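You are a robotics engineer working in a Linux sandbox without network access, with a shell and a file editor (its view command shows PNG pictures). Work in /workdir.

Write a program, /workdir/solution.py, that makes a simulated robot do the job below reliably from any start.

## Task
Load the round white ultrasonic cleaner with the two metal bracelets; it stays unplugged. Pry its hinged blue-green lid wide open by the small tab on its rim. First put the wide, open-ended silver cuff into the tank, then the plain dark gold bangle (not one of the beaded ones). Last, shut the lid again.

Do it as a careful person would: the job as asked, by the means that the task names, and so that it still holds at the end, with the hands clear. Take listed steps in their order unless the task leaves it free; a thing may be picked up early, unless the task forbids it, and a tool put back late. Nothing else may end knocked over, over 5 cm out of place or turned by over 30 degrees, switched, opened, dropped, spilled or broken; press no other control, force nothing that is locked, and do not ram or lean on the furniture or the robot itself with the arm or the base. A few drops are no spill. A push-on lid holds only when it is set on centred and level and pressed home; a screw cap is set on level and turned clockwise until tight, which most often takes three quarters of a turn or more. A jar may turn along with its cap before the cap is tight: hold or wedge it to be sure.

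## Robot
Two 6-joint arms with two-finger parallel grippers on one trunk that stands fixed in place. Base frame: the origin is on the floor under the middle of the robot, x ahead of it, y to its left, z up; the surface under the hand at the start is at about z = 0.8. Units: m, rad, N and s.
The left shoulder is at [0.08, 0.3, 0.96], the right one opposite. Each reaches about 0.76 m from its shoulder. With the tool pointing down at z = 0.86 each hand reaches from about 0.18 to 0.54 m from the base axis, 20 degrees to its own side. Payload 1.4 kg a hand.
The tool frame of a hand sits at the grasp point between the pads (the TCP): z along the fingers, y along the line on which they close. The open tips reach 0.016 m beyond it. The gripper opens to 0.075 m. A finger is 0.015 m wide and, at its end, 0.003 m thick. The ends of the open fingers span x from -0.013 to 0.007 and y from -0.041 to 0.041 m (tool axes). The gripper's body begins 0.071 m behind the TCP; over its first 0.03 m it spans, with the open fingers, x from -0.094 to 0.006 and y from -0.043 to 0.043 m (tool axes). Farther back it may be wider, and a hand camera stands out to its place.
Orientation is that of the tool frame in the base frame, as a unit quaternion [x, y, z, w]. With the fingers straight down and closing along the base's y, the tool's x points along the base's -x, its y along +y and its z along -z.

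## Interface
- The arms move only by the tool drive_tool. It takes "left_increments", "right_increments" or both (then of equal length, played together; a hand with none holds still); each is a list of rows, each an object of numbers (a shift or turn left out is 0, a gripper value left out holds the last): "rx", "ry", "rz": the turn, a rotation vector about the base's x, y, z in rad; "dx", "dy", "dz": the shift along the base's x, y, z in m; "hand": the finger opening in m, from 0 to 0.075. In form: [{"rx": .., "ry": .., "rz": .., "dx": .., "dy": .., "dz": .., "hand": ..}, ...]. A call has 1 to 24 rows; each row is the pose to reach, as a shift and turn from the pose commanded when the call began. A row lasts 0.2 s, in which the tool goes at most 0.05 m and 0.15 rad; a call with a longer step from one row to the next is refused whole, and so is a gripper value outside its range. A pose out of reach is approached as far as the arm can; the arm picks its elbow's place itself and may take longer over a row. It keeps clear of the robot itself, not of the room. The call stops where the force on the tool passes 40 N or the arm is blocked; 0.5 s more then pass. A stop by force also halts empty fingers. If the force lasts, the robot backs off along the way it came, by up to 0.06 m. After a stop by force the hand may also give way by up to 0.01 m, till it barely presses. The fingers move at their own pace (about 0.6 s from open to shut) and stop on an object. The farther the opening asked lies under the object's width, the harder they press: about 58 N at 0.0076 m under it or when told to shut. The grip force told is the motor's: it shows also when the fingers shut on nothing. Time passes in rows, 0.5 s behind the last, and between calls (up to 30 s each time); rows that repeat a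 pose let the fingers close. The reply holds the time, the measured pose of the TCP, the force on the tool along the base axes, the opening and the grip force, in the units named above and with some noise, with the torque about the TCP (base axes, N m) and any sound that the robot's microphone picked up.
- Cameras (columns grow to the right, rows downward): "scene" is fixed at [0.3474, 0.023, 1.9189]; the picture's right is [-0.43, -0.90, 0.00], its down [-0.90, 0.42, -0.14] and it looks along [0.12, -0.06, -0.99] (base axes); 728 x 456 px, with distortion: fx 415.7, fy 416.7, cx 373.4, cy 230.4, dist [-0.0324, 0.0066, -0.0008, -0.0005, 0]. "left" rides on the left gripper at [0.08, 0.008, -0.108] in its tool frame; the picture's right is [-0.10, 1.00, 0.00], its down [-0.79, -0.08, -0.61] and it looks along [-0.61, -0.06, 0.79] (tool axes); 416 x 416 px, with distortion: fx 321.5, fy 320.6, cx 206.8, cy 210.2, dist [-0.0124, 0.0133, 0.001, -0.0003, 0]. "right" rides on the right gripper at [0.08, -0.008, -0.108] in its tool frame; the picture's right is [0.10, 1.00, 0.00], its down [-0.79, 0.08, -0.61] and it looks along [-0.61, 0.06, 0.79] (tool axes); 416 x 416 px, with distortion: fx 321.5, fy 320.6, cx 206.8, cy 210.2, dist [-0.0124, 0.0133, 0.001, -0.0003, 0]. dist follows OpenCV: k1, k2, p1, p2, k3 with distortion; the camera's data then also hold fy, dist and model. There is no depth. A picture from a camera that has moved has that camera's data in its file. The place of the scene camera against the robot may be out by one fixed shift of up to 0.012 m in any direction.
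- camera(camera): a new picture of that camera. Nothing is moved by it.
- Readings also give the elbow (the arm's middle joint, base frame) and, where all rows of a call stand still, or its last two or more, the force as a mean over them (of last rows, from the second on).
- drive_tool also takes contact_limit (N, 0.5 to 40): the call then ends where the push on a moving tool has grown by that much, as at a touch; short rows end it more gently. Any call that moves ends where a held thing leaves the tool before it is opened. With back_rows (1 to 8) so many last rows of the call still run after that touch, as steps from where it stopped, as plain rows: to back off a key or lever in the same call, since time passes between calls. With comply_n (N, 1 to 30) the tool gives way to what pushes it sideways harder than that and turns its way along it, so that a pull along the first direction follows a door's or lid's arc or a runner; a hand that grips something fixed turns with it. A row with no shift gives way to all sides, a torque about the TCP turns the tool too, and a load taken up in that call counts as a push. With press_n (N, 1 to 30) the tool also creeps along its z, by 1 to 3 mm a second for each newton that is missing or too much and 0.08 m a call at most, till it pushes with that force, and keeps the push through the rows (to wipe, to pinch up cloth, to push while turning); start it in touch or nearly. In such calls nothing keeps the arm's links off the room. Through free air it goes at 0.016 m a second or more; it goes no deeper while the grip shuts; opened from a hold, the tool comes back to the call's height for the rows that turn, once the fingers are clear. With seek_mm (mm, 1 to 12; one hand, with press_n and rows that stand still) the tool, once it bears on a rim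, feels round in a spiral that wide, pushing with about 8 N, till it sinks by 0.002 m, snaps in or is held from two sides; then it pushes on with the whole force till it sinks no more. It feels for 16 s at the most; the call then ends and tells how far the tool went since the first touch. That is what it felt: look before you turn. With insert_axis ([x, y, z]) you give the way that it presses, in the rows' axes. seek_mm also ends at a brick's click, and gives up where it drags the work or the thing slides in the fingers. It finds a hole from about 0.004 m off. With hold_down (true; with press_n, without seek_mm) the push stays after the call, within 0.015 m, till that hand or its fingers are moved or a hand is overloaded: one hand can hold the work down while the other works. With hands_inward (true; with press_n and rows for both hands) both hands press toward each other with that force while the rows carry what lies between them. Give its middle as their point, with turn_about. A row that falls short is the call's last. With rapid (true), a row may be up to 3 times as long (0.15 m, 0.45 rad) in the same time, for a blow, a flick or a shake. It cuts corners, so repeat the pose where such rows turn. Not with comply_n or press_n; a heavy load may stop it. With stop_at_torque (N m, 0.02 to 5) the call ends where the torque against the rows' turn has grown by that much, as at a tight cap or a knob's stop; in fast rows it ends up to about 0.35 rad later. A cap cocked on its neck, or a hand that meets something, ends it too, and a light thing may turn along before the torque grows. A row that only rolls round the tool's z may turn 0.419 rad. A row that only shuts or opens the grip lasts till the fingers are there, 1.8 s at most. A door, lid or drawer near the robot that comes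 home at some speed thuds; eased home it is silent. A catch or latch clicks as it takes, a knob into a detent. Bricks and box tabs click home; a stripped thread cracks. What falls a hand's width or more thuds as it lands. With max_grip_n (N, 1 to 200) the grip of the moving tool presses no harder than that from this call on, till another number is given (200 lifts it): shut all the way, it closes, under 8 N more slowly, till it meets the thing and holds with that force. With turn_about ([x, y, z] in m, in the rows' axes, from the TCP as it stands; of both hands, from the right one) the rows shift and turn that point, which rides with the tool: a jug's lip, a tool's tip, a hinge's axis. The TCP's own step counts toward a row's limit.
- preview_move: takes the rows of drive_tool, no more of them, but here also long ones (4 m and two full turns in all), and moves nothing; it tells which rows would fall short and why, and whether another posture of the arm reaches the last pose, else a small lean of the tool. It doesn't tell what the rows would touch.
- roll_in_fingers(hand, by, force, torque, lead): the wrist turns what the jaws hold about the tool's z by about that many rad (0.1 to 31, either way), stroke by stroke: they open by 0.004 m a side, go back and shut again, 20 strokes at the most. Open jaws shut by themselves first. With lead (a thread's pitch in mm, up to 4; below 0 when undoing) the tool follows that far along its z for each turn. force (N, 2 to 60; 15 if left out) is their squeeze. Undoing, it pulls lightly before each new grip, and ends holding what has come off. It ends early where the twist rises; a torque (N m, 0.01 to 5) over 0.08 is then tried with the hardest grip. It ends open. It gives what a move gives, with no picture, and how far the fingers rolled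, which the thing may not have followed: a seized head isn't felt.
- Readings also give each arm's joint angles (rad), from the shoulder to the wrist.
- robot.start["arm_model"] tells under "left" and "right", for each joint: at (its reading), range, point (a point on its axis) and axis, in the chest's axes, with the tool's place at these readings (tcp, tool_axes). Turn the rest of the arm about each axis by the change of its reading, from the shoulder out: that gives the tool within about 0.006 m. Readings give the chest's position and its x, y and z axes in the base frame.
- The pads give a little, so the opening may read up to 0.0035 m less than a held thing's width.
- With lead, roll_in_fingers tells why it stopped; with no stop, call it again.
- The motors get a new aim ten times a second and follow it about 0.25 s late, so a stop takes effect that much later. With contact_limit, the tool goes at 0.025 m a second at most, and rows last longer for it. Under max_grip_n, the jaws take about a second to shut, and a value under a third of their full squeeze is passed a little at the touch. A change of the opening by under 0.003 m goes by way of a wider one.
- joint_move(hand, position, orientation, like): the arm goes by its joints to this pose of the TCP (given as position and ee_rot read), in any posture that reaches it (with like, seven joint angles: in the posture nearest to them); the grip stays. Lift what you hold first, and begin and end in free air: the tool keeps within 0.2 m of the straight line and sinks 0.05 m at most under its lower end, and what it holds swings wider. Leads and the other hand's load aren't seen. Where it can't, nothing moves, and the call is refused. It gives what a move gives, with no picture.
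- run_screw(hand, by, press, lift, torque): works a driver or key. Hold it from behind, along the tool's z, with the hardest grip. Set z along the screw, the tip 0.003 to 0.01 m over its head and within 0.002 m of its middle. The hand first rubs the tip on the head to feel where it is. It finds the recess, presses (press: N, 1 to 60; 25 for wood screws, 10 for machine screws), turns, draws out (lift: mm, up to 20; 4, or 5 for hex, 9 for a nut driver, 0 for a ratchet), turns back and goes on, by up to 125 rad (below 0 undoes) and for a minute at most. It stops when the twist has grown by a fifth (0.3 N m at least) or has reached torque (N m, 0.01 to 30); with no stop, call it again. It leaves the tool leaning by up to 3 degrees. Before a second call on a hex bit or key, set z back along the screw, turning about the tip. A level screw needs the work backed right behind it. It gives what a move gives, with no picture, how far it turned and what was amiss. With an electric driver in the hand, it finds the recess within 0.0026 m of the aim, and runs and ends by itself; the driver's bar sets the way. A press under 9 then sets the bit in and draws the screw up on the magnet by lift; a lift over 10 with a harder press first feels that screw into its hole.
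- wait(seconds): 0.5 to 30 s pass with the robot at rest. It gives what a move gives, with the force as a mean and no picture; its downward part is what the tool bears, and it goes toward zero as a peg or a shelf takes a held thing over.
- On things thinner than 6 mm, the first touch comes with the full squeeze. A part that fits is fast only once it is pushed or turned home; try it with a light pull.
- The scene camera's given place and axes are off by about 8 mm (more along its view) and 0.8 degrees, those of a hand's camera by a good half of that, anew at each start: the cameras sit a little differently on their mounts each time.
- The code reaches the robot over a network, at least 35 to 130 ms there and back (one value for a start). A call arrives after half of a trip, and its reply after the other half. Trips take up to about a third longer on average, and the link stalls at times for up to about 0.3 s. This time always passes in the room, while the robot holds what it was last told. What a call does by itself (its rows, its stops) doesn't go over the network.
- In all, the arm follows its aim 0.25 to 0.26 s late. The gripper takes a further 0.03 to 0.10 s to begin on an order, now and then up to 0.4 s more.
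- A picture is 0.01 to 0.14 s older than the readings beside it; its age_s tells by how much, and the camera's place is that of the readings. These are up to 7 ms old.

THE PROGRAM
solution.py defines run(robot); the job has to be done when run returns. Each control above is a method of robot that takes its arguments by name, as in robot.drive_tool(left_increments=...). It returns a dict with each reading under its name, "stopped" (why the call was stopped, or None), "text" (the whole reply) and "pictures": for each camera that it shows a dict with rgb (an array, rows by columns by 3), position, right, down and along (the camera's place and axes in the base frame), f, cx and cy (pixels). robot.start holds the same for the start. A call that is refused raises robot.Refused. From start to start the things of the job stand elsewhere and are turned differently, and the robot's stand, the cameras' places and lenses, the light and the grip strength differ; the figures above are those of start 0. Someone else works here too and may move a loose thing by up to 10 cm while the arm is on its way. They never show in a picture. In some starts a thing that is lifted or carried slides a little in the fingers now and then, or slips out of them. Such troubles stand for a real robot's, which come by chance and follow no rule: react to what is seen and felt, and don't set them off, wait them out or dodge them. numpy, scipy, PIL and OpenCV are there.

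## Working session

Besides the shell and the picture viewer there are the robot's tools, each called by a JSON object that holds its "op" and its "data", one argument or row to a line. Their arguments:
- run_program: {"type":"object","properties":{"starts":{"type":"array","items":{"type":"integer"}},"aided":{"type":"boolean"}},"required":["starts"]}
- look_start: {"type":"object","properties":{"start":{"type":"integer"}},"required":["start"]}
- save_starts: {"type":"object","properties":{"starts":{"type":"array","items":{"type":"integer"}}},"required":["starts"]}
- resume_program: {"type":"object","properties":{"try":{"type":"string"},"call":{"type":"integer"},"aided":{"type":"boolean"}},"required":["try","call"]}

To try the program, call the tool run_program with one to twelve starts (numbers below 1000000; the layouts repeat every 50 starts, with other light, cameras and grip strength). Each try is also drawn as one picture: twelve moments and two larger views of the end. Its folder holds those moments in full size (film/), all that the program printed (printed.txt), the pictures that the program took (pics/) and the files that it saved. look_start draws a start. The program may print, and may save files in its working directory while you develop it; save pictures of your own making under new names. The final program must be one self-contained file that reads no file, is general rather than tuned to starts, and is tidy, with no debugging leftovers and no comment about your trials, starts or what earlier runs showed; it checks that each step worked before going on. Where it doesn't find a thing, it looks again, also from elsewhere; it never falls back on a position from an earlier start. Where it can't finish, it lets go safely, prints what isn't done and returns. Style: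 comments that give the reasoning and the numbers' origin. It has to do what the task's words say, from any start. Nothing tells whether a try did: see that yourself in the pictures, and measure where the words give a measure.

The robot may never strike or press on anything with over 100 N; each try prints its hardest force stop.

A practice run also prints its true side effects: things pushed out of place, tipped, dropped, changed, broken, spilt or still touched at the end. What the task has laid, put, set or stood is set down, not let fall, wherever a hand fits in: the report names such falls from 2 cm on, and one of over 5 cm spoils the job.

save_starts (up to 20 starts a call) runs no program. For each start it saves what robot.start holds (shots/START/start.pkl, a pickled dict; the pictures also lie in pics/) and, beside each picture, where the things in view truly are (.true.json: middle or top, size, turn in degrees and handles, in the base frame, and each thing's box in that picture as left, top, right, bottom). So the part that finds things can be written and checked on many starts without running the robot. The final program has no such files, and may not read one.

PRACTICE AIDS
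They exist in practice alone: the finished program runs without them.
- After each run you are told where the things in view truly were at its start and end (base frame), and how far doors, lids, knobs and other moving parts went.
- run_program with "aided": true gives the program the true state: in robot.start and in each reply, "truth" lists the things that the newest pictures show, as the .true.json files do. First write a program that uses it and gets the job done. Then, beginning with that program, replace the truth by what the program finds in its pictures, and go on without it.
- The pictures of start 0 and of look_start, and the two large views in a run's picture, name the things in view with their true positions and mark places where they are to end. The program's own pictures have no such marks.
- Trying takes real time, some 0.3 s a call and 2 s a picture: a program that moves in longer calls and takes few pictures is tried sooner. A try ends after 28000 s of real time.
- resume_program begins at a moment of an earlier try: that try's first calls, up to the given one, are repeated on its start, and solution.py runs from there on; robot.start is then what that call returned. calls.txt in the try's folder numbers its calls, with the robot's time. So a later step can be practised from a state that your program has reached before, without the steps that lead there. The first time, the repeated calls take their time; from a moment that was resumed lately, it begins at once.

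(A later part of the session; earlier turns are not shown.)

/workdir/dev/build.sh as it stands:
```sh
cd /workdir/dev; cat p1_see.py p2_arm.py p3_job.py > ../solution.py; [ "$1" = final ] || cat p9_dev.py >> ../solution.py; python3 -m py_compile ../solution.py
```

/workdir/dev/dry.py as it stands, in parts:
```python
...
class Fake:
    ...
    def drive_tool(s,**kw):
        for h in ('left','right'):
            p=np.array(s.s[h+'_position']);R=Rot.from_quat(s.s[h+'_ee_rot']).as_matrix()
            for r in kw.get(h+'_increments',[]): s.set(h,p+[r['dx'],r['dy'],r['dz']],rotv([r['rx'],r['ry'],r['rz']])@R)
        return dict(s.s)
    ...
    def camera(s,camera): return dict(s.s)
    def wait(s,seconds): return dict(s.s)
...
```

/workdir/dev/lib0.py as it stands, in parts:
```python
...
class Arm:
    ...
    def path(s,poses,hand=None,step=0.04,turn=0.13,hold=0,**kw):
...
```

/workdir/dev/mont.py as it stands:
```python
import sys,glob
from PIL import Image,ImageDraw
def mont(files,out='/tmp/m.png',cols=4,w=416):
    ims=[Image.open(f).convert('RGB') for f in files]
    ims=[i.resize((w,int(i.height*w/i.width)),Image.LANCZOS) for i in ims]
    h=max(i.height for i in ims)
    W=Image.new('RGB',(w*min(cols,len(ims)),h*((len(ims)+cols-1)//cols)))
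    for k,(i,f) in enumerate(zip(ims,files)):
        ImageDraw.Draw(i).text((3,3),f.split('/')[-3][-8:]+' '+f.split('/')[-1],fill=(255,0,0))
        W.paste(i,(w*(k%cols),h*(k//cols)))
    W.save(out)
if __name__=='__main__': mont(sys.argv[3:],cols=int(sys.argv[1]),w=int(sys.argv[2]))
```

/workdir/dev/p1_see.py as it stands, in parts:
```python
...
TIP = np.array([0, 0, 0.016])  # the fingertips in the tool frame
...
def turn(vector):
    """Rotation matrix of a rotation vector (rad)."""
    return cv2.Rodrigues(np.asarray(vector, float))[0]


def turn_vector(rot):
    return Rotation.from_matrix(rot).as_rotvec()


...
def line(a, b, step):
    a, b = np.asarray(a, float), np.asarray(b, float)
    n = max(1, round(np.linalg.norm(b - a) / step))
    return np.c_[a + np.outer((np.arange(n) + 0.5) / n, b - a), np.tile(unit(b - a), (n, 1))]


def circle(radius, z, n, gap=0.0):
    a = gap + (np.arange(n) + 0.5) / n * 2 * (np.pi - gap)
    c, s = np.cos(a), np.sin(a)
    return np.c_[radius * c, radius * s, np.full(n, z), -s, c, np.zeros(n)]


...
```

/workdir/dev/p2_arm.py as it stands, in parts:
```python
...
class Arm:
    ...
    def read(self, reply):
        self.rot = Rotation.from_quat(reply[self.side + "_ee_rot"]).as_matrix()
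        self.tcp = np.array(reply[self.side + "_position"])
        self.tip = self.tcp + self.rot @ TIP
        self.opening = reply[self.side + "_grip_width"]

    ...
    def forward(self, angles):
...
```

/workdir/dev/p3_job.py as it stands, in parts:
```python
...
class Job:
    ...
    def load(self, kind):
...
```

```bash
cd /workdir && cat runs/010_start6/trace.txt | sed 's/cl \[0.593, 0.0, 0.855\] -90.0 0//; s/  */ /g' | cut -c1-200; python3 dev/mont.py 5 380 runs/010_start6/fit0[3-9]* runs/010_start6/fit1* runs/010_start2/fit1[5-9]*  runs/010_start3/fit1[4-9]*
```

```text
 FIT 1 fingers 1.35 [ 0.1 2.6 -3. ] [ 0. -0. -0.]
 FIT 2 fingers 1.37 [-2. -2.5 0.6] [-0.1 -0. 0. ]
l aim [0.2 0.5 0.97] [55. 0. 0.] err [-1. 1. -1.] w 0.075 | lid -0.0 s[0.495, -0.266, 0.812]0 g[0.633, 0.187, 0.806]0
r aim [ 0.2 -0.5 0.97] [-55. 0. 0.] err [ 0. 2. -2.] w 0.075 | lid -0.0 s[0.495, -0.266, 0.812]0 g[0.633, 0.187, 0.806]0
 cam 3 scene | lid -0.0 s[0.495, -0.266, 0.812]0 g[0.633, 0.187, 0.806]0
l aim [0.462 0.034 0.957] [-22. 76. 90.] err [-2. 2. 1.] w 0.05 | lid -0.0 s[0.495, -0.266, 0.812]0 g[0.633, 0.187, 0.806]0
 cam 6 left | lid -0.0 s[0.495, -0.266, 0.812]0 g[0.633, 0.187, 0.806]0
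 FIT 3 cleaner 0.93 [-8.1 1.7 -1.8] [ 0.6 -0.9 0.8]
l aim [0.492 0.016 0.93 ] [-21. 76. 90.] err [-3. 1. -0.] w 0.05 | lid -0.0 s[0.495, -0.266, 0.812]0 g[0.633, 0.187, 0.806]0
l aim [0.495 0.015 0.931] [-21. 76. 90.] err [-3. 1. 1.] w 0.05 | lid -0.0 s[0.495, -0.266, 0.812]0 g[0.633, 0.187, 0.806]0
 cam 9 left | lid -0.0 s[0.495, -0.266, 0.812]0 g[0.633, 0.187, 0.806]0
 FIT 4 cleaner 0.85 [4.4 1.1 3.2] [ 0. -1.1 0.2]
l aim [0.535 0.001 0.922] [-21. 76. 90.] err [-1. -1. 5.] w 0.05 | lid -0.0 s[0.495, -0.266, 0.812]0 g[0.633, 0.187, 0.806]0
l aim [0.536 0.001 0.917] [-21. 76. 90.] err [-2. 1. 1.] w 0.05 | lid -0.0 s[0.495, -0.266, 0.812]0 g[0.633, 0.187, 0.806]0
l aim [0.537 0. 0.921] [-21. 76. 90.] err [-3. 1. -1.] w 0.05 | lid -0.0 s[0.495, -0.266, 0.812]0 g[0.633, 0.187, 0.806]0
l aim [0.537 0. 0.923] [-21. 76. 90.] err [-2. 1. -4.] w 0.05 | lid -0.0 s[0.495, -0.266, 0.812]0 g[0.633, 0.187, 0.806]0
l aim [0.549 0.002 0.999] [-27. 76. 79.] err [ -3. 1. -14.] w 0.05 | lid 18.1 s[0.495, -0.266, 0.812]0 g[0.633, 0.187, 0.806]0
 cam 15 left | lid 18.1 s[0.495, -0.266, 0.812]0 g[0.633, 0.187, 0.806]0
l aim [0.591 0.005 1.054] [-33. 76. 63.] err [-2. 1. -4.] w 0.05 | lid 44.9 s[0.495, -0.266, 0.812]0 g[0.633, 0.187, 0.806]0
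 cam 17 left | lid 44.9 s[0.495, -0.266, 0.812]0 g[0.633, 0.187, 0.806]0
l aim [0.653 0.009 1.084] [-39. 76. 38.] err [-3. -1. 3.] w 0.05 | lid 69.3 s[0.495, -0.266, 0.812]0 g[0.633, 0.187, 0.806]0
 cam 19 left | lid 69.4 s[0.495, -0.266, 0.812]0 g[0.633, 0.187, 0.806]0
l aim [0.724 0.012 1.079] [-45. 84. -1.] err [-4. -0. 6.] w 0.05 | lid 92.4 s[0.495, -0.266, 0.812]0 g[0.633, 0.187, 0.806]0
 cam 21 left | lid 92.4 s[0.495, -0.266, 0.812]0 g[0.633, 0.187, 0.806]0
l aim [0.663 0.073 1.104] [-45. 76. 6.] err [ 1. -2. -9.] w 0.05 | lid 92.5 s[0.495, -0.266, 0.812]0 g[0.633, 0.187, 0.806]0
l aim [0.2 0.5 0.97] [55. 0. 0.] err [-1. -2. 1.] w 0.05 | lid 92.5 s[0.495, -0.266, 0.812]0 g[0.633, 0.187, 0.806]0
 cam 25 scene | lid 92.5 s[0.495, -0.266, 0.812]0 g[0.633, 0.187, 0.806]0
r aim [ 0.471 -0.291 0.872] [ 5. 30. 0.] err [ 1. -1. 4.] w 0.04 | lid 92.5 s[0.495, -0.266, 0.812]0 g[0.633, 0.187, 0.806]0
 cam 27 right | lid 92.5 s[0.495, -0.266, 0.812]0 g[0.633, 0.187, 0.806]0
 FIT 5 bracelet 0.78 [-5.4 -1.7 -5.6] [ 0.7 1.5 -0. ]
r aim [ 0.488 -0.292 0.842] [ 5. 30. 0.] err [-2. -1. 2.] w 0.04 | lid 92.5 s[0.495, -0.266, 0.812]0 g[0.633, 0.187, 0.806]0
r aim [ 0.49 -0.291 0.84 ] [ 5. 30. 0.] err [-4. -1. -0.] w 0.04 | lid 92.5 s[0.495, -0.266, 0.812]0 g[0.633, 0.187, 0.806]0
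 cam 30 right | lid 92.5 s[0.495, -0.266, 0.812]0 g[0.633, 0.187, 0.806]0
 FIT 6 bracelet 0.81 [-0.9 0.5 -0.3] [0.6 1.9 0. ]
r aim [ 0.503 -0.291 0.829] [ 5. 30. 0.] err [-5. -2. -0.] w 0.04 | lid 92.5 s[0.495, -0.266, 0.812]0 g[0.633, 0.187, 0.806]0
r aim [ 0.503 -0.291 0.801] [ 5. 30. 0.] err [ 3. -1. 6.] w 0.04 | lid 92.5 s[0.495, -0.266, 0.812]0 g[0.633, 0.187, 0.806]0
r aim [ 0.501 -0.289 0.796] [ 5. 30. 0.] err [ 2. -2. 5.] w 0.04 | lid 92.5 s[0.495, -0.266, 0.812]0 g[0.633, 0.187, 0.806]0
 cam 34 right | lid 92.5 s[0.495, -0.266, 0.812]0 g[0.633, 0.187, 0.806]0
r aim [ 0.501 -0.289 0.796] [ 5. 30. 0.] err [ 2. -2. 5.] w 0.0046 | lid 92.5 s[0.492, -0.269, 0.813]3 g[0.633, 0.187, 0.806]0
r aim [ 0.503 -0.291 0.831] [ 5. 30. 0.] err [-3. -1. -8.] w 0.0046 | lid 92.5 s[0.49, -0.269, 0.835]2 g[0.633, 0.187, 0.806]0
 cam 37 right | lid 92.5 s[0.49, -0.269, 0.835]2 g[0.633, 0.187, 0.806]0
 FIT 7 bracelet 1.25 [-2. 0. 0.9] [4.5 0.9 6.9]
r aim [ 0.602 -0.011 0.954] [29. 40. 0.] err [-1. -4. -2.] w 0.0046 | lid 92.5 s[0.585, 0.01, 0.982]13 g[0.633, 0.187, 0.806]0
 cam 39 right | lid 92.5 s[0.586, 0.01, 0.982]13 g[0.633, 0.187, 0.806]0
 FIT 8 cleaner 0.79 [-19.5 -7. -24. ] [ 0.6 5.7 -3.2]
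 cam 40 right | lid 92.5 s[0.585, 0.01, 0.974]12 g[0.633, 0.187, 0.806]0
 FIT 9 bracelet 0.82 [-1.2 -1.3 0.8] [0.4 0.8 0.8]
r aim [ 0.627 -0.006 0.905] [28. 40. 0.] err [ -7. -1. -16.] w 0.0046 | lid 92.5 s[0.599, 0.017, 0.909]10 g[0.633, 0.187, 0.806]0
r aim [ 0.633 -0.005 0.919] [28. 44. 0.] err [-3. -0. -9.] w 0.0046 | lid 92.5 s[0.606, 0.016, 0.92]13 g[0.633, 0.187, 0.806]0
r aim [ 0.629 -0.006 0.914] [28. 44. 0.] err [-1. 2. -7.] w 0.0046 | lid 92.5 s[0.596, 0.011, 0.896]11 g[0.633, 0.187, 0.806]0
 cam 44 right | lid 92.5 s[0.596, 0.011, 0.896]11 g[0.633, 0.187, 0.806]0
r aim [ 0.627 -0.006 0.84 ] [28. 38. 0.] err [ 5. 2. 22.] w 0.0046 | lid 92.5 s[0.608, 0.017, 0.872]11 g[0.633, 0.187, 0.806]0
r aim [ 0.622 -0.008 0.826] [28. 38. 0.] err [14. 7. 36.] w 0.0046 | lid 92.5 s[0.613, 0.02, 0.873]13 g[0.633, 0.187, 0.806]0
r aim [ 0.613 -0.013 0.826] [28. 38. 0.] err [22. 10. 36.] w 0.0046 | lid 92.5 s[0.612, 0.02, 0.873]15 g[0.633, 0.187, 0.806]0
r aim [ 0.613 -0.017 0.826] [28. 38. 0.] err [23. 13. 37.] w 0.0046 | lid 92.5 s[0.612, 0.02, 0.874]15 g[0.633, 0.187, 0.806]0
 cam 49 right | lid 92.5 s[0.612, 0.02, 0.874]15 g[0.633, 0.187, 0.806]0
r aim [ 0.613 -0.017 0.826] [28. 38. 0.] err [14. 9. 27.] w 0.0136 | lid 92.5 s[0.604, 0.01, 0.867]0 g[0.633, 0.187, 0.806]0
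r aim [ 0.627 -0.006 0.923] [28. 42. 0.] err [ 1. 1. -1.] w 0.0136 | lid 92.5 s[0.599, 0.008, 0.867]0 g[0.633, 0.187, 0.806]0
r aim [ 0.602 -0.011 0.974] [29. 42. 0.] err [ 1. -4. -15.] w 0.075 | lid 92.5 s[0.599, 0.008, 0.867]0 g[0.633, 0.187, 0.806]0
 cam 53 right | lid 92.5 s[0.599, 0.008, 0.867]0 g[0.633, 0.187, 0.806]0
r aim [ 0.2 -0.5 0.97] [-55. 0. 0.] err [-2. -1. -1.] w 0.075 | lid 92.5 s[0.599, 0.008, 0.867]0 g[0.633, 0.187, 0.806]0
 cam 55 scene | lid 92.5 s[0.599, 0.008, 0.867]0 g[0.633, 0.187, 0.806]0
l aim [0.609 0.229 0.869] [-11. 30. 0.] err [2. 3. 2.] w 0.04 | lid 92.5 s[0.599, 0.008, 0.867]0 g[0.633, 0.187, 0.806]0
 cam 57 left | lid 92.5 s[0.599, 0.008, 0.867]0 g[0.633, 0.187, 0.806]0
 FIT 10 bracelet 1.01 [-0.1 -7.4 -4.4] [0.1 1.4 0. ]
l aim [0.631 0.218 0.84 ] [-11. 30. 0.] err [-3. 3. 2.] w 0.04 | lid 92.5 s[0.599, 0.008, 0.867]0 g[0.633, 0.187, 0.806]0
l aim [0.634 0.215 0.838] [-11. 30. 0.] err [0. 2. 5.] w 0.04 | lid 92.5 s[0.599, 0.008, 0.867]0 g[0.633, 0.187, 0.806]0
 cam 60 left | lid 92.5 s[0.599, 0.008, 0.867]0 g[0.633, 0.187, 0.806]0
 FIT 11 bracelet 0.99 [-1.7 0.4 -0.1] [0.1 1.4 0. ]
l aim [0.645 0.215 0.828] [-11. 30. 0.] err [1. 1. 4.] w 0.04 | lid 92.5 s[0.599, 0.008, 0.867]0 g[0.633, 0.187, 0.806]0
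l aim [0.645 0.215 0.8 ] [-11. 30. 0.] err [2. 1. 9.] w 0.04 | lid 92.5 s[0.599, 0.008, 0.867]0 g[0.633, 0.187, 0.806]0
l aim [0.643 0.214 0.792] [-11. 30. 0.] err [3. 2. 9.] w 0.04 | lid 92.5 s[0.599, 0.008, 0.867]0 g[0.633, 0.187, 0.806]0
 cam 64 left | lid 92.5 s[0.599, 0.008, 0.867]0 g[0.633, 0.187, 0.806]0
l aim [0.643 0.214 0.792] [-11. 30. 0.] err [3. 2. 9.] w 0.0043 | lid 92.5 s[0.599, 0.008, 0.867]0 g[0.637, 0.188, 0.81]6
l aim [0.645 0.215 0.83 ] [-11. 30. 0.] err [-2. 2. -7.] w 0.0043 | lid 92.5 s[0.599, 0.008, 0.867]0 g[0.634, 0.189, 0.831]6
 cam 67 left | lid 92.5 s[0.599, 0.008, 0.867]0 g[0.634, 0.189, 0.831]6
 FIT 12 bracelet 1.19 [ 5. -1. 2.1] [-5.6 0.8 0.2]
l aim [0.598 0.034 0.952] [-28. 42. 0.] err [-3. 3. 3.] w 0.0043 | lid 92.5 s[0.599, 0.008, 0.867]0 g[0.574, 0.011, 0.963]14
 cam 69 left | lid 92.5 s[0.599, 0.008, 0.867]0 g[0.574, 0.011, 0.963]14
 FIT 13 cleaner 0.93 [ 3.3 -1.8 -2.4] [ 0.8 0.9 -0.4]
 cam 70 left | lid 92.5 s[0.599, 0.008, 0.867]0 g[0.574, 0.011, 0.963]14
 FIT 14 bracelet 1.04 [-1.5 1.5 1.5] [-0.6 0.8 -0.2]
l aim [0.631 0.013 0.927] [-28. 44. 0.] err [ 1. 2. -1.] w 0.0043 | lid 92.5 s[0.599, 0.008, 0.867]0 g[0.613, -0.009, 0.933]15
l aim [0.63 0.011 0.928] [-28. 44. 0.] err [ 1. 3. -4.] w 0.0043 | lid 92.5 s[0.599, 0.008, 0.867]0 g[0.612, -0.01, 0.932]15
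l aim [0.63 0.01 0.931] [-28. 44. 0.] err [2. 3. 1.] w 0.0043 | lid 92.5 s[0.599, 0.008, 0.867]0 g[0.613, -0.011, 0.94]16
 cam 74 left | lid 92.5 s[0.599, 0.008, 0.867]0 g[0.613, -0.011, 0.94]16
l aim [0.631 0.013 0.886] [-28. 44. 0.] err [ 0. 0. -3.] w 0.0041 | lid 92.5 s[0.601, 0.007, 0.867]0 g[0.612, -0.011, 0.89]17
l aim [0.631 0.012 0.889] [-28. 44. 0.] err [ 0. 1. -7.] w 0.0041 | lid 92.5 s[0.601, 0.007, 0.867]0 g[0.612, -0.011, 0.89]17
l aim [0.631 0.012 0.893] [-28. 44. 0.] err [ -2. 2. -11.] w 0.0041 | lid 92.5 s[0.601, 0.007, 0.867]0 g[0.61, -0.01, 0.891]16
l aim [0.633 0.011 0.897] [-28. 44. 0.] err [0. 2. 1.] w 0.0041 | lid 92.5 s[0.601, 0.007, 0.867]0 g[0.614, -0.012, 0.907]17
 cam 79 left | lid 92.5 s[0.601, 0.007, 0.867]0 g[0.614, -0.012, 0.907]17
l aim [0.633 0.011 0.897] [-28. 44. 0.] err [1. 2. 1.] w 0.0141 | lid 92.5 s[0.601, 0.007, 0.867]0 g[0.616, -0.012, 0.877]34
l aim [0.631 0.013 0.945] [-28. 45. 0.] err [ -1. 2. -14.] w 0.0141 | lid 92.5 s[0.601, 0.007, 0.867]0 g[0.616, -0.012, 0.877]34
l aim [0.598 0.034 0.972] [-28. 42. 0.] err [-1. -1. -4.] w 0.0746 | lid 92.5 s[0.601, 0.007, 0.867]0 g[0.616, -0.012, 0.877]34
 cam 83 left | lid 92.5 s[0.601, 0.007, 0.867]0 g[0.616, -0.012, 0.877]34
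l aim [0.2 0.5 0.97] [55. 0. 0.] err [-3. -1. 1.] w 0.0746 | lid 92.5 s[0.601, 0.007, 0.867]0 g[0.616, -0.012, 0.877]34
 cam 85 scene | lid 92.5 s[0.601, 0.007, 0.867]0 g[0.616, -0.012, 0.877]34
l aim [0.652 0.07 1.107] [-46. 76. 11.] err [-3. 3. 2.] w 0.0496 | lid 92.5 s[0.601, 0.007, 0.867]0 g[0.616, -0.012, 0.877]34
 cam 88 left | lid 92.5 s[0.601, 0.007, 0.867]0 g[0.616, -0.012, 0.877]34
 FIT 15 cleaner 0.49 [ 5.2 0.4 -1.8] [ 1.4 0.8 -1.2]
```

View /tmp/m.png

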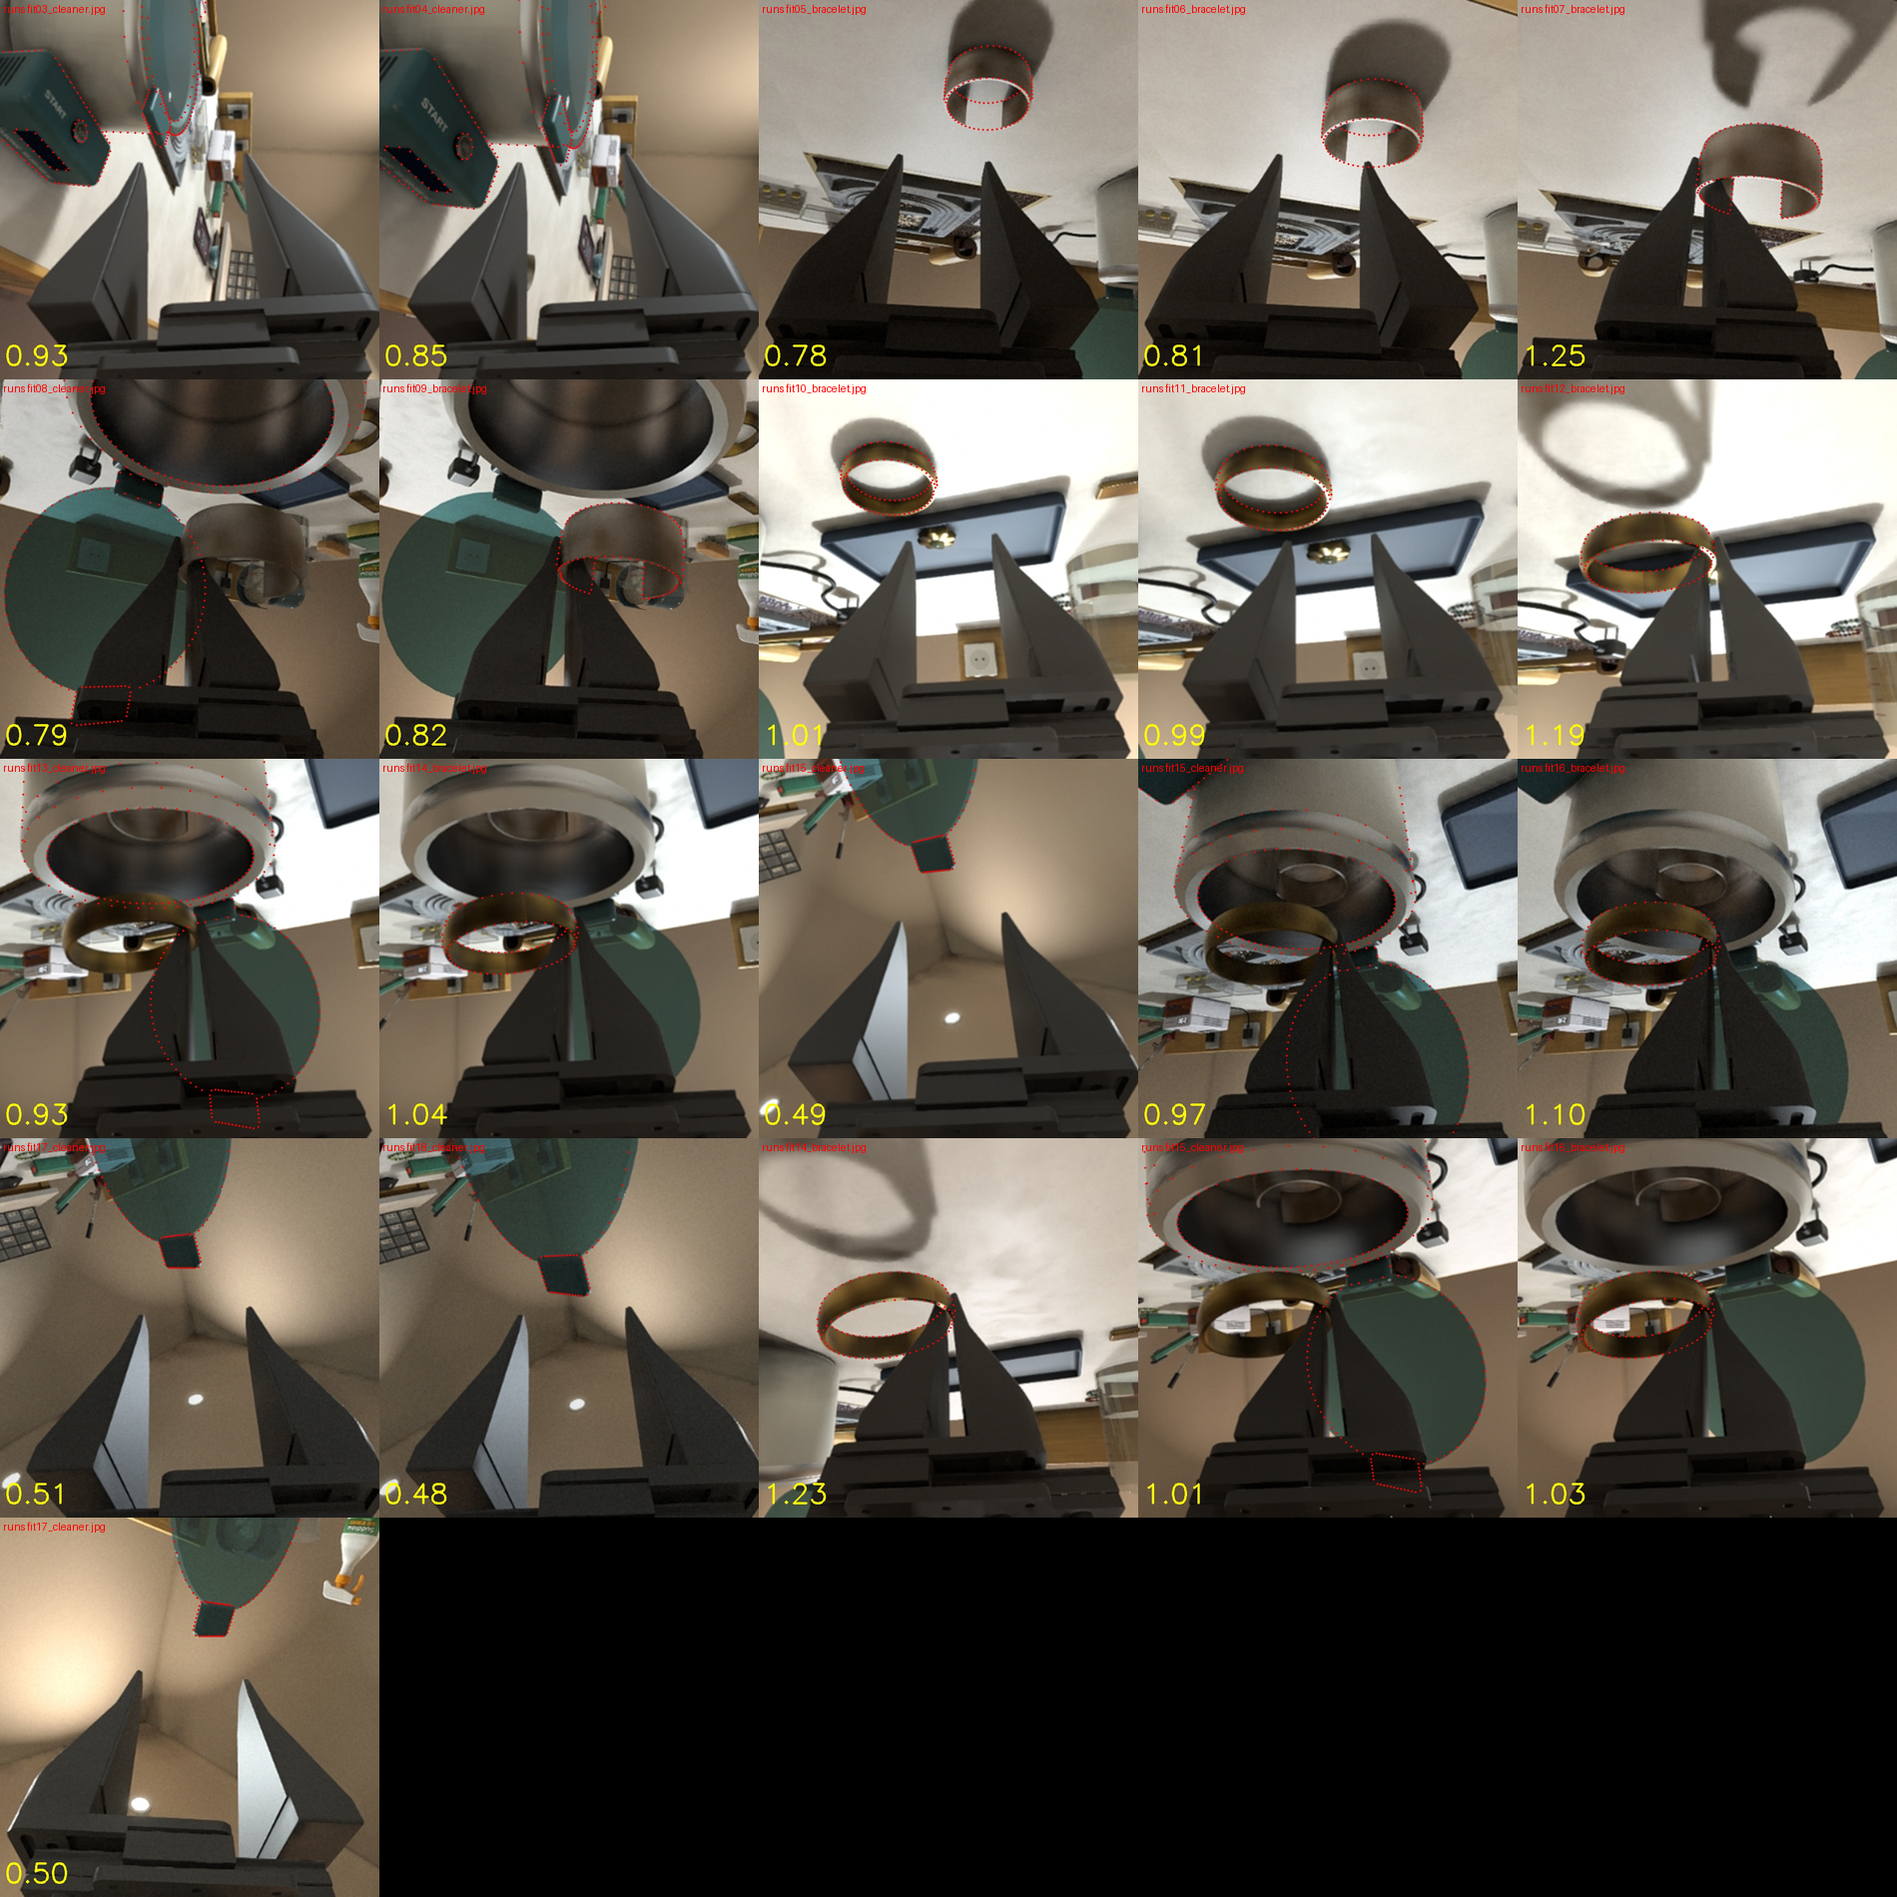

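```bash
cd /workdir && cat > dev/lg.py <<'E'
import pickle,sys,numpy as np
from scipy.spatial.transform import Rotation as R
np.set_printoptions(precision=3,suppress=True,linewidth=200)
L=pickle.load(open(f'/workdir/runs/{sys.argv[1]}/log.pkl','rb'));h=sys.argv[2];nm='silver cuff' if h=='right' else 'gold bangle'
def cam(p): return np.array(p['position']),np.array([p[k] for k in ('right','down','along')])
s=L[0][2];e,A=cam(s['pictures'][h]);r=R.from_quat(s[h+'_ee_rot']).as_matrix();cp=r.T@(e-s[h+'_position']);cA=A@r
for i in range(int(sys.argv[3]),int(sys.argv[4])):
    n,k,r=L[i];t=[x for x in r.get('truth',[]) if x['name']==nm];t=(t[0]['centre'],t[0]['tilt']) if t else None
    if n=='camera':
        p=r['pictures'].get(h)
        if p: e,A=cam(p);rot=A.T@cA;print(i,'cam',r.get('time_s'),p.get('age_s'),e-rot@cp+0.016*rot[:,2],np.degrees(np.arccos(-rot[2,2])).round(1),t)
    else:
        rot=R.from_quat(r[h+'_ee_rot']).as_matrix();print(i,n[:3],r['time_s'],len(k.get(h+'_increments',[])),r[h+'_position']+0.016*rot[:,2],np.degrees(np.arccos(-rot[2,2])).round(1),t,r[h+'_joint angles'],r[h+'_force'])
E
python3 dev/lg.py 010_start6 right 35 54;python3 dev/lg.py 010_start6 left 66 84
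```

```text
35 dri 54.7 1 [ 0.503 -0.291  0.8  ] 30.4 ([0.492, -0.269, 0.813], 3) [0.014, 0.501, 0.0, 1.936, 0.175, 1.543, -0.058] [-1.4, -0.9, 2.6]
36 dri 55.8 3 [ 0.5   -0.292  0.823] 29.0 ([0.49, -0.269, 0.835], 2) [0.014, 0.461, 0.0, 1.88, 0.295, 1.543, -0.059] [-0.9, 0.0, -3.1]
37 cam None 0.125 [ 0.5   -0.292  0.824] 29.0 ([0.49, -0.269, 0.835], 2)
38 dri 59.2 13 [ 0.6   -0.015  0.953] 39.3 ([0.585, 0.01, 0.982], 13) [0.487, 0.998, 0.0, 0.508, 0.948, 1.571, -0.007] [-9.2, -5.2, -2.4]
39 cam None 0.107 [ 0.599 -0.015  0.952] 39.2 ([0.586, 0.01, 0.982], 13)
40 cam None 0.129 [ 0.604 -0.012  0.959] 40.8 ([0.585, 0.01, 0.974], 12)
41 dri 61.4 4 [ 0.62  -0.007  0.888] 37.9 ([0.599, 0.017, 0.909], 10) [0.482, 1.164, 0.0, 0.431, 0.883, 1.567, -0.01] [3.8, 2.7, -0.1]
42 dri 62.6 2 [ 0.631 -0.006  0.91 ] 42.0 ([0.606, 0.016, 0.92], 13) [0.475, 1.114, 0.0, 0.482, 0.812, 1.566, -0.012] [-9.2, -3.5, -3.1]
43 dri 63.3 1 [ 0.628 -0.004  0.907] 43.0 ([0.596, 0.011, 0.896], 11) [0.478, 1.04, 0.0, 0.649, 0.703, 1.566, -0.01] [7.7, 3.9, -0.1]
44 cam None 0.112 [ 0.628 -0.005  0.907] 43.0 ([0.596, 0.011, 0.896], 11)
45 dri 65.5 8 [ 0.632 -0.004  0.862] 39.9 ([0.608, 0.017, 0.872], 11) [0.476, 1.155, 0.0, 0.576, 0.716, 1.567, -0.012] [-1.7, -1.4, 3.1]
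46 dri 66.5 2 [ 0.635 -0.001  0.862] 42.7 ([0.613, 0.02, 0.873], 13) [0.478, 1.094, 0.0, 0.721, 0.581, 1.567, -0.01] [0.3, 0.0, 5.3]
47 dri 67.5 2 [ 0.635 -0.003  0.862] 44.5 ([0.612, 0.02, 0.873], 15) [0.476, 1.038, 0.0, 0.843, 0.483, 1.567, -0.012] [-3.7, -2.4, 3.9]
48 dri 68.3 1 [ 0.635 -0.003  0.863] 44.7 ([0.612, 0.02, 0.874], 15) [0.476, 1.033, 0.0, 0.853, 0.473, 1.566, -0.012] [5.5, 3.3, 5.1]
49 cam None 0.118 [ 0.635 -0.003  0.864] 44.7 ([0.612, 0.02, 0.874], 15)
50 dri 69.3 1 [ 0.627 -0.007  0.852] 42.5 ([0.604, 0.01, 0.867], 0) [0.476, 1.031, 0.0, 0.873, 0.496, 1.567, -0.012] [1.7, 1.2, 4.2]
51 dri 71.3 7 [ 0.628 -0.005  0.922] 42.0 ([0.599, 0.008, 0.867], 0) [0.478, 1.121, 0.0, 0.422, 0.866, 1.567, -0.01] [9.1, 5.3, 2.0]
52 dri 72.2 2 [ 0.603 -0.015  0.96 ] 40.7 ([0.599, 0.008, 0.867], 0) [0.483, 0.979, 0.0, 0.525, 0.925, 1.566, -0.012] [4.2, 2.1, -1.2]
53 cam None 0.136 [ 0.602 -0.015  0.961] 40.7 ([0.599, 0.008, 0.867], 0)
66 dri 89.8 3 [0.643 0.217 0.823] 29.2 ([0.634, 0.189, 0.831], 6) [0.14, 1.065, 0.0, 0.826, 0.744, 1.552, -0.052] [-2.4, 0.5, -1.5]
67 cam None 0.11 [0.642 0.217 0.823] 29.1 ([0.634, 0.189, 0.831], 6)
68 dri 92.8 11 [0.594 0.038 0.955] 41.5 ([0.574, 0.011, 0.963], 14) [0.452, 0.794, 0.0, 0.894, 0.731, 1.55, -0.03] [-9.5, 4.6, -3.0]
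69 cam None 0.125 [0.593 0.037 0.955] 41.5 ([0.574, 0.011, 0.963], 14)
70 cam None 0.136 [0.593 0.037 0.955] 41.5 ([0.574, 0.011, 0.963], 14)
71 dri 95.1 4 [0.632 0.014 0.926] 43.5 ([0.613, -0.009, 0.933], 15) [0.459, 1.044, 0.0, 0.569, 0.771, 1.553, -0.03] [8.2, -3.6, 0.5]
72 dri 95.8 1 [0.631 0.014 0.924] 43.0 ([0.612, -0.01, 0.932], 15) [0.463, 1.045, 0.0, 0.567, 0.777, 1.553, -0.03] [-6.1, 4.3, -2.5]
73 dri 96.6 1 [0.632 0.013 0.932] 43.8 ([0.613, -0.011, 0.94], 16) [0.463, 1.051, 0.0, 0.534, 0.794, 1.553, -0.03] [-4.2, 3.8, -1.5]
74 cam None 0.132 [0.63  0.013 0.932] 43.7 ([0.613, -0.011, 0.94], 16)
75 dri 98.2 5 [0.631 0.013 0.883] 43.4 ([0.612, -0.011, 0.89], 17) [0.463, 1.009, 0.0, 0.81, 0.565, 1.553, -0.03] [9.4, -5.2, 1.4]
76 dri 99.0 1 [0.631 0.013 0.882] 43.3 ([0.612, -0.011, 0.89], 17) [0.463, 1.009, 0.0, 0.808, 0.569, 1.553, -0.03] [2.4, -0.9, -1.0]
77 dri 99.7 1 [0.629 0.014 0.882] 42.6 ([0.61, -0.01, 0.891], 16) [0.463, 1.011, 0.0, 0.799, 0.588, 1.555, -0.028] [-6.6, 3.7, -2.5]
78 dri 100.5 1 [0.633 0.012 0.898] 43.8 ([0.614, -0.012, 0.907], 17) [0.463, 1.014, 0.0, 0.74, 0.623, 1.553, -0.03] [-6.4, 3.7, -1.9]
79 cam None 0.135 [0.632 0.012 0.898] 43.8 ([0.614, -0.012, 0.907], 17)
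80 dri 102.3 1 [0.634 0.013 0.898] 43.8 ([0.616, -0.012, 0.877], 34) [0.461, 1.014, 0.0, 0.742, 0.623, 1.553, -0.03] [0.4, 0.0, -0.3]
81 dri 103.7 4 [0.63  0.015 0.931] 43.5 ([0.616, -0.012, 0.877], 34) [0.461, 1.025, 0.0, 0.588, 0.77, 1.55, -0.03] [11.0, -4.8, 2.0]
82 dri 105.1 2 [0.597 0.034 0.968] 41.5 ([0.616, -0.012, 0.877], 34) [0.456, 0.833, 0.0, 0.775, 0.81, 1.55, -0.031] [-3.6, 0.6, -1.8]
83 cam None 0.108 [0.595 0.034 0.968] 41.5 ([0.616, -0.012, 0.877], 34)
```

```bash
cd /workdir && cat > solution.py <<'E'
import numpy as np
from scipy.spatial.transform import Rotation as R
def run(robot):
    np.set_printoptions(precision=3,suppress=True,linewidth=200)
    h='right'
    def show(tag,r):
        t=[x for x in r.get('truth',[]) if x['name']=='silver cuff']
        rot=R.from_quat(r[h+'_ee_rot']).as_matrix();tip=r[h+'_position']+0.016*rot[:,2]
        print(tag,r['time_s'],tip,((t[0]['centre']-tip)*1000).round() if t else None,np.array(r[h+'_joint angles'])[[1,3,4]],r[h+'_force'])
    robot.camera(camera=h)
    for i in range(7): show('w',robot.wait(seconds=0.5))
    for dx,dz in ((0,-.01),(0.02,-0.02),(0,0.01),(-0.004,-0.005)):
        show('d',robot.drive_tool(right_increments=[dict(dx=dx,dz=dz)]))
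        for i in range(4): show('w',robot.wait(seconds=0.5))
E
```

```text
(no output)
```

{"op": "resume_program", "data": {
  "try": "010_start6",
  "call": 38,
  "aided": true
}}

```text
start 6: the program ran to its end; ended at 86 s after 28 calls; force stops 0; side effects: tarnished cuff is still touched; picture: runs/011_start6/film.png
truly, at the start (base frame, m): cleaner lid middle [0.609, 0.0, 0.916], turned to -0.0 degrees (shut 0.0, open 100.0); silver cuff middle [0.495, -0.266, 0.812], turned 14.0 degrees; gold bangle middle [0.633, 0.187, 0.806], turned -175.0 degrees; cleaner start key middle [0.509, 0.0, 0.854], slid to -0.0 (shut 0.0, open 0.002); flower brooch middle [0.722, 0.195, 0.81], turned -90.0 degrees; ultrasonic cleaner middle [0.593, 0.0, 0.855], turned -90.0 degrees; repair tray middle [0.75, 0.2, 0.807], turned -90.0 degrees; flower glass bead middle [0.794, -0.296, 0.808], turned 18.0 degrees; foil glass bead middle [0.797, -0.282, 0.809], turned -98.0 degrees; flat oval glass bead middle [0.805, -0.325, 0.807], turned -38.0 degrees; heart bead middle [0.806, -0.269, 0.806], turned -82.0 degrees; bronze coin bead middle [0.814, -0.285, 0.806], turned -115.0 degrees; small heart bead middle [0.817, -0.299, 0.809], turned -20.0 degrees; faceted crystal bead middle [0.821, -0.329, 0.809], turned -100.0 degrees
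truly, at the end (base frame, m): cleaner lid middle [0.698, 0.0, 1.0], turned to 92.5 degrees (shut 0.0, open 100.0); silver cuff middle [0.592, 0.01, 0.943], turned 47.0 degrees; gold bangle middle [0.633, 0.187, 0.806], turned -175.0 degrees; ultrasonic cleaner middle [0.593, 0.0, 0.855], turned -90.0 degrees; cleaner start key middle [0.509, 0.0, 0.854], slid to -0.0 (shut 0.0, open 0.002); ultrasonic cleaner cord middle [0.771, 0.017, 0.818]; flower brooch middle [0.722, 0.195, 0.81], turned -90.0 degrees; repair tray middle [0.75, 0.2, 0.807], turned -90.0 degrees; long packet of beads middle [0.853, -0.139, 0.803], turned -87.0 degrees; ultrasonic cleaner plug middle [0.899, 0.0, 0.821], turned -90.0 degrees; heart bead middle [0.806, -0.269, 0.806], turned -82.0 degrees; foil glass bead middle [0.797, -0.282, 0.809], turned -98.0 degrees; flower glass bead middle [0.794, -0.296, 0.808], turned 18.0 degrees; bronze coin bead middle [0.814, -0.285, 0.806], turned -115.0 degrees; small heart bead middle [0.817, -0.299, 0.809], turned -20.0 degrees; oval clasp middle [0.866, -0.267, 0.813], turned -85.0 degrees
truly, parts that move: cleaner lid turns from 0 (shut) to 100 (open) degrees: -0 at the start, -0 to 92.5 on the way, 92.5 at the end; cleaner start key slides from 0 (shut) to 2 (open) mm: -0 at the start, -0 to -0 on the way, -0 at the end
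w 60.3 [ 0.603 -0.013  0.954] [-23.  20.   9.] [0.995 0.515 0.932] [5.1, 2.1, 1.8]
w 61.4 [ 0.603 -0.013  0.954] [-23.  20.   9.] [0.995 0.517 0.932] [4.2, 3.2, 2.6]
w 62.4 [ 0.603 -0.013  0.954] [-23.  20.   8.] [0.995 0.517 0.932] [6.0, 2.2, 1.8]
w 63.4 [ 0.602 -0.013  0.954] [-22.  20.   8.] [0.995 0.517 0.932] [5.3, 2.9, 1.1]
w 64.5 [ 0.602 -0.013  0.954] [-22.  20.   8.] [0.995 0.517 0.932] [4.2, 1.8, 1.7]
w 65.5 [ 0.602 -0.013  0.953] [-22.  20.   9.] [0.995 0.517 0.932] [5.0, 3.4, 1.7]
w 66.5 [ 0.602 -0.013  0.953] [-22.  20.   9.] [0.995 0.517 0.932] [4.6, 3.1, 1.7]
d 67.3 [ 0.599 -0.015  0.931] [-22.  21.   9.] [0.965 0.649 0.855] [2.9, 1.6, -1.1]
w 68.3 [ 0.599 -0.015  0.931] [-22.  21.   9.] [0.965 0.649 0.855] [-0.8, -1.1, -3.1]
w 69.3 [ 0.599 -0.015  0.931] [-22.  21.   9.] [0.965 0.649 0.855] [-0.5, -0.9, -1.7]
w 70.4 [ 0.599 -0.015  0.931] [-22.  21.   9.] [0.965 0.649 0.855] [-0.9, -0.3, -2.3]
w 71.4 [ 0.599 -0.015  0.931] [-22.  21.   9.] [0.965 0.649 0.855] [-0.7, -0.6, -2.4]
d 72.2 [ 0.618 -0.011  0.923] [-17.  27.  27.] [1.117 0.401 0.93 ] [-3.7, -1.0, -0.9]
w 73.2 [ 0.617 -0.011  0.907] [-23.  24.  13.] [1.15  0.387 0.937] [9.8, 5.1, -0.3]
w 74.2 [ 0.616 -0.011  0.905] [-26.  21.   7.] [1.15  0.396 0.937] [8.0, 4.9, -0.4]
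w 75.3 [ 0.616 -0.011  0.905] [-26.  21.   7.] [1.148 0.396 0.937] [7.9, 5.1, -0.3]
w 76.3 [ 0.616 -0.011  0.905] [-26.  21.   7.] [1.148 0.396 0.937] [8.4, 4.5, -0.4]
d 77.1 [ 0.619 -0.011  0.925] [-25.  23.   8.] [1.159 0.311 0.977] [-0.9, 0.6, -0.8]
w 78.1 [ 0.619 -0.011  0.925] [-25.  23.   8.] [1.157 0.312 0.977] [1.4, 1.8, -0.9]
w 79.1 [ 0.619 -0.011  0.925] [-25.  23.   8.] [1.157 0.312 0.977] [2.1, 1.9, -0.5]
w 80.2 [ 0.619 -0.011  0.925] [-25.  23.   8.] [1.157 0.312 0.977] [2.0, 1.0, -1.0]
w 81.2 [ 0.619 -0.011  0.925] [-25.  22.   8.] [1.157 0.312 0.977] [2.8, 1.4, -0.5]
d 81.9 [ 0.616 -0.012  0.926] [-33.  17.  -6.] [1.072 0.482 0.89 ] [-0.3, 0.6, -0.7]
w 83.0 [ 0.618 -0.011  0.935] [-26.  21.   8.] [1.056 0.487 0.883] [-10.5, -5.4, -3.1]
w 84.0 [ 0.618 -0.011  0.935] [-26.  21.   8.] [1.056 0.487 0.883] [-11.0, -4.8, -3.4]
w 85.0 [ 0.618 -0.011  0.935] [-26.  21.   8.] [1.056 0.485 0.883] [-11.1, -5.2, -2.2]
w 86.1 [ 0.618 -0.011  0.935] [-26.  21.   8.] [1.056 0.485 0.883] [-10.9, -4.9, -3.4]
```

```bash
cd /workdir/dev && sh build.sh && cat > t7.py <<'E'
import sys,pickle,json,time
sys.path.insert(0,'/workdir')
from solution import *
np.set_printoptions(precision=3,suppress=True,linewidth=200)
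import os;os.chdir('/tmp')
Arm.calibrate_camera=lambda s,p:None
def ik(a,q,tipg,goal):
    for _ in range(40):
        tip,rot,points,axes=a.forward(q)
        miss=np.r_[tipg-tip,0.2*turn_vector(goal@rot.T)]
        if np.linalg.norm(miss)<1e-6:break
        sl=np.c_[np.cross(axes,tip-points),0.2*axes];st=np.linalg.solve(sl@sl.T+1e-6*np.eye(6),sl@miss);q=q+st/max(1,2*abs(st).max())
    return q
ims=[]
for run in sys.argv[1:]:
    L=pickle.load(open(f'/workdir/runs/{run}/log.pkl','rb'))
    class R: start=L[0][2]
    for h in ('left','right'):
        a=Arm(R,h);rot,tcp=a.rot,a.tcp;q=a.home;Q=[q];D=[]
        for n,k,r in L[1:]:
            rows=k.get(h+'_increments')
            if not rows: continue
            for w in rows:
                r1=turn([w['rx'],w['ry'],w['rz']])@rot;t1=tcp+[w['dx'],w['dy'],w['dz']];q=ik(a,q,t1+r1@TIP,r1);Q.append(q)
            rot,tcp=r1,t1;a.read(r);qm=ik(a,q,a.tip,a.rot);qr=np.array(r[h+'_joint angles'])[a.JOINTS]
            # length of last monotonic run
            d=np.diff(Q,axis=0);m=[]
            for j in range(6):
                s=0
                for x in d[::-1,j]:
                    if x*s<0 and abs(x)>1e-4: break
                    s+=x
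                m.append(s)
            D.append(np.r_[m,q-qm,qr-qm])
        D=np.array(D);print(run,h,'lag',np.array([np.median((D[:,6+j]*np.sign(D[:,j]))[abs(D[:,j])>.04]) for j in range(6)]),'mean',D[:,6:12].mean(0),'model',abs(D[:,12:]).max(0))
        im=np.full((200,1500,3),255,np.uint8)
        for j in range(6):
            cv2.line(im,(j*250+125,0),(j*250+125,200),(200,200,200));cv2.line(im,(0,100),(1500,100),(200,200,200));cv2.rectangle(im,(j*250,0),(j*250+250,200),(0,0,0))
            for x,y in D[:,[j,6+j]]: cv2.circle(im,(int(j*250+125+110*np.tanh(x/.15)),int(100-y*2500)),2,(0,0,255),-1)
        ims.append(im)
cv2.imwrite('/tmp/m.png',np.vstack(ims))
E
python3 t7.py 010_start6 010_start2 010_start3
```

```text
010_start6 left lag [0.003 0.013 0.008 0.005 0.004 0.004] mean [ 0.     0.005 -0.008  0.001 -0.002  0.002] model [0.001 0.006 0.013 0.008 0.002 0.003]
010_start6 right lag [0.003 0.008 0.006 0.006 0.007 0.007] mean [ 0.001  0.005  0.007  0.005 -0.001 -0.001] model [0.001 0.006 0.016 0.008 0.002 0.001]
010_start2 left lag [0.004 0.011 0.012 0.007 0.004 0.004] mean [ 0.     0.008 -0.005 -0.002 -0.001  0.   ] model [0.002 0.006 0.003 0.01  0.003 0.002]
010_start2 right lag [0.002 0.013 0.006 0.008 0.005 0.007] mean [-0.002  0.007 -0.003 -0.005 -0.002 -0.003] model [0.002 0.007 0.012 0.009 0.002 0.002]
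010_start3 left lag [0.002 0.011 0.007 0.009 0.004 0.004] mean [ 0.002  0.003  0.    -0.008  0.001  0.003] model [0.001 0.004 0.009 0.006 0.003 0.002]
010_start3 right lag [0.004 0.012 0.011 0.005 0.005 0.006] mean [-0.001  0.007 -0.005 -0.002 -0.002 -0.   ] model [0.002 0.006 0.012 0.006 0.003 0.003]
```

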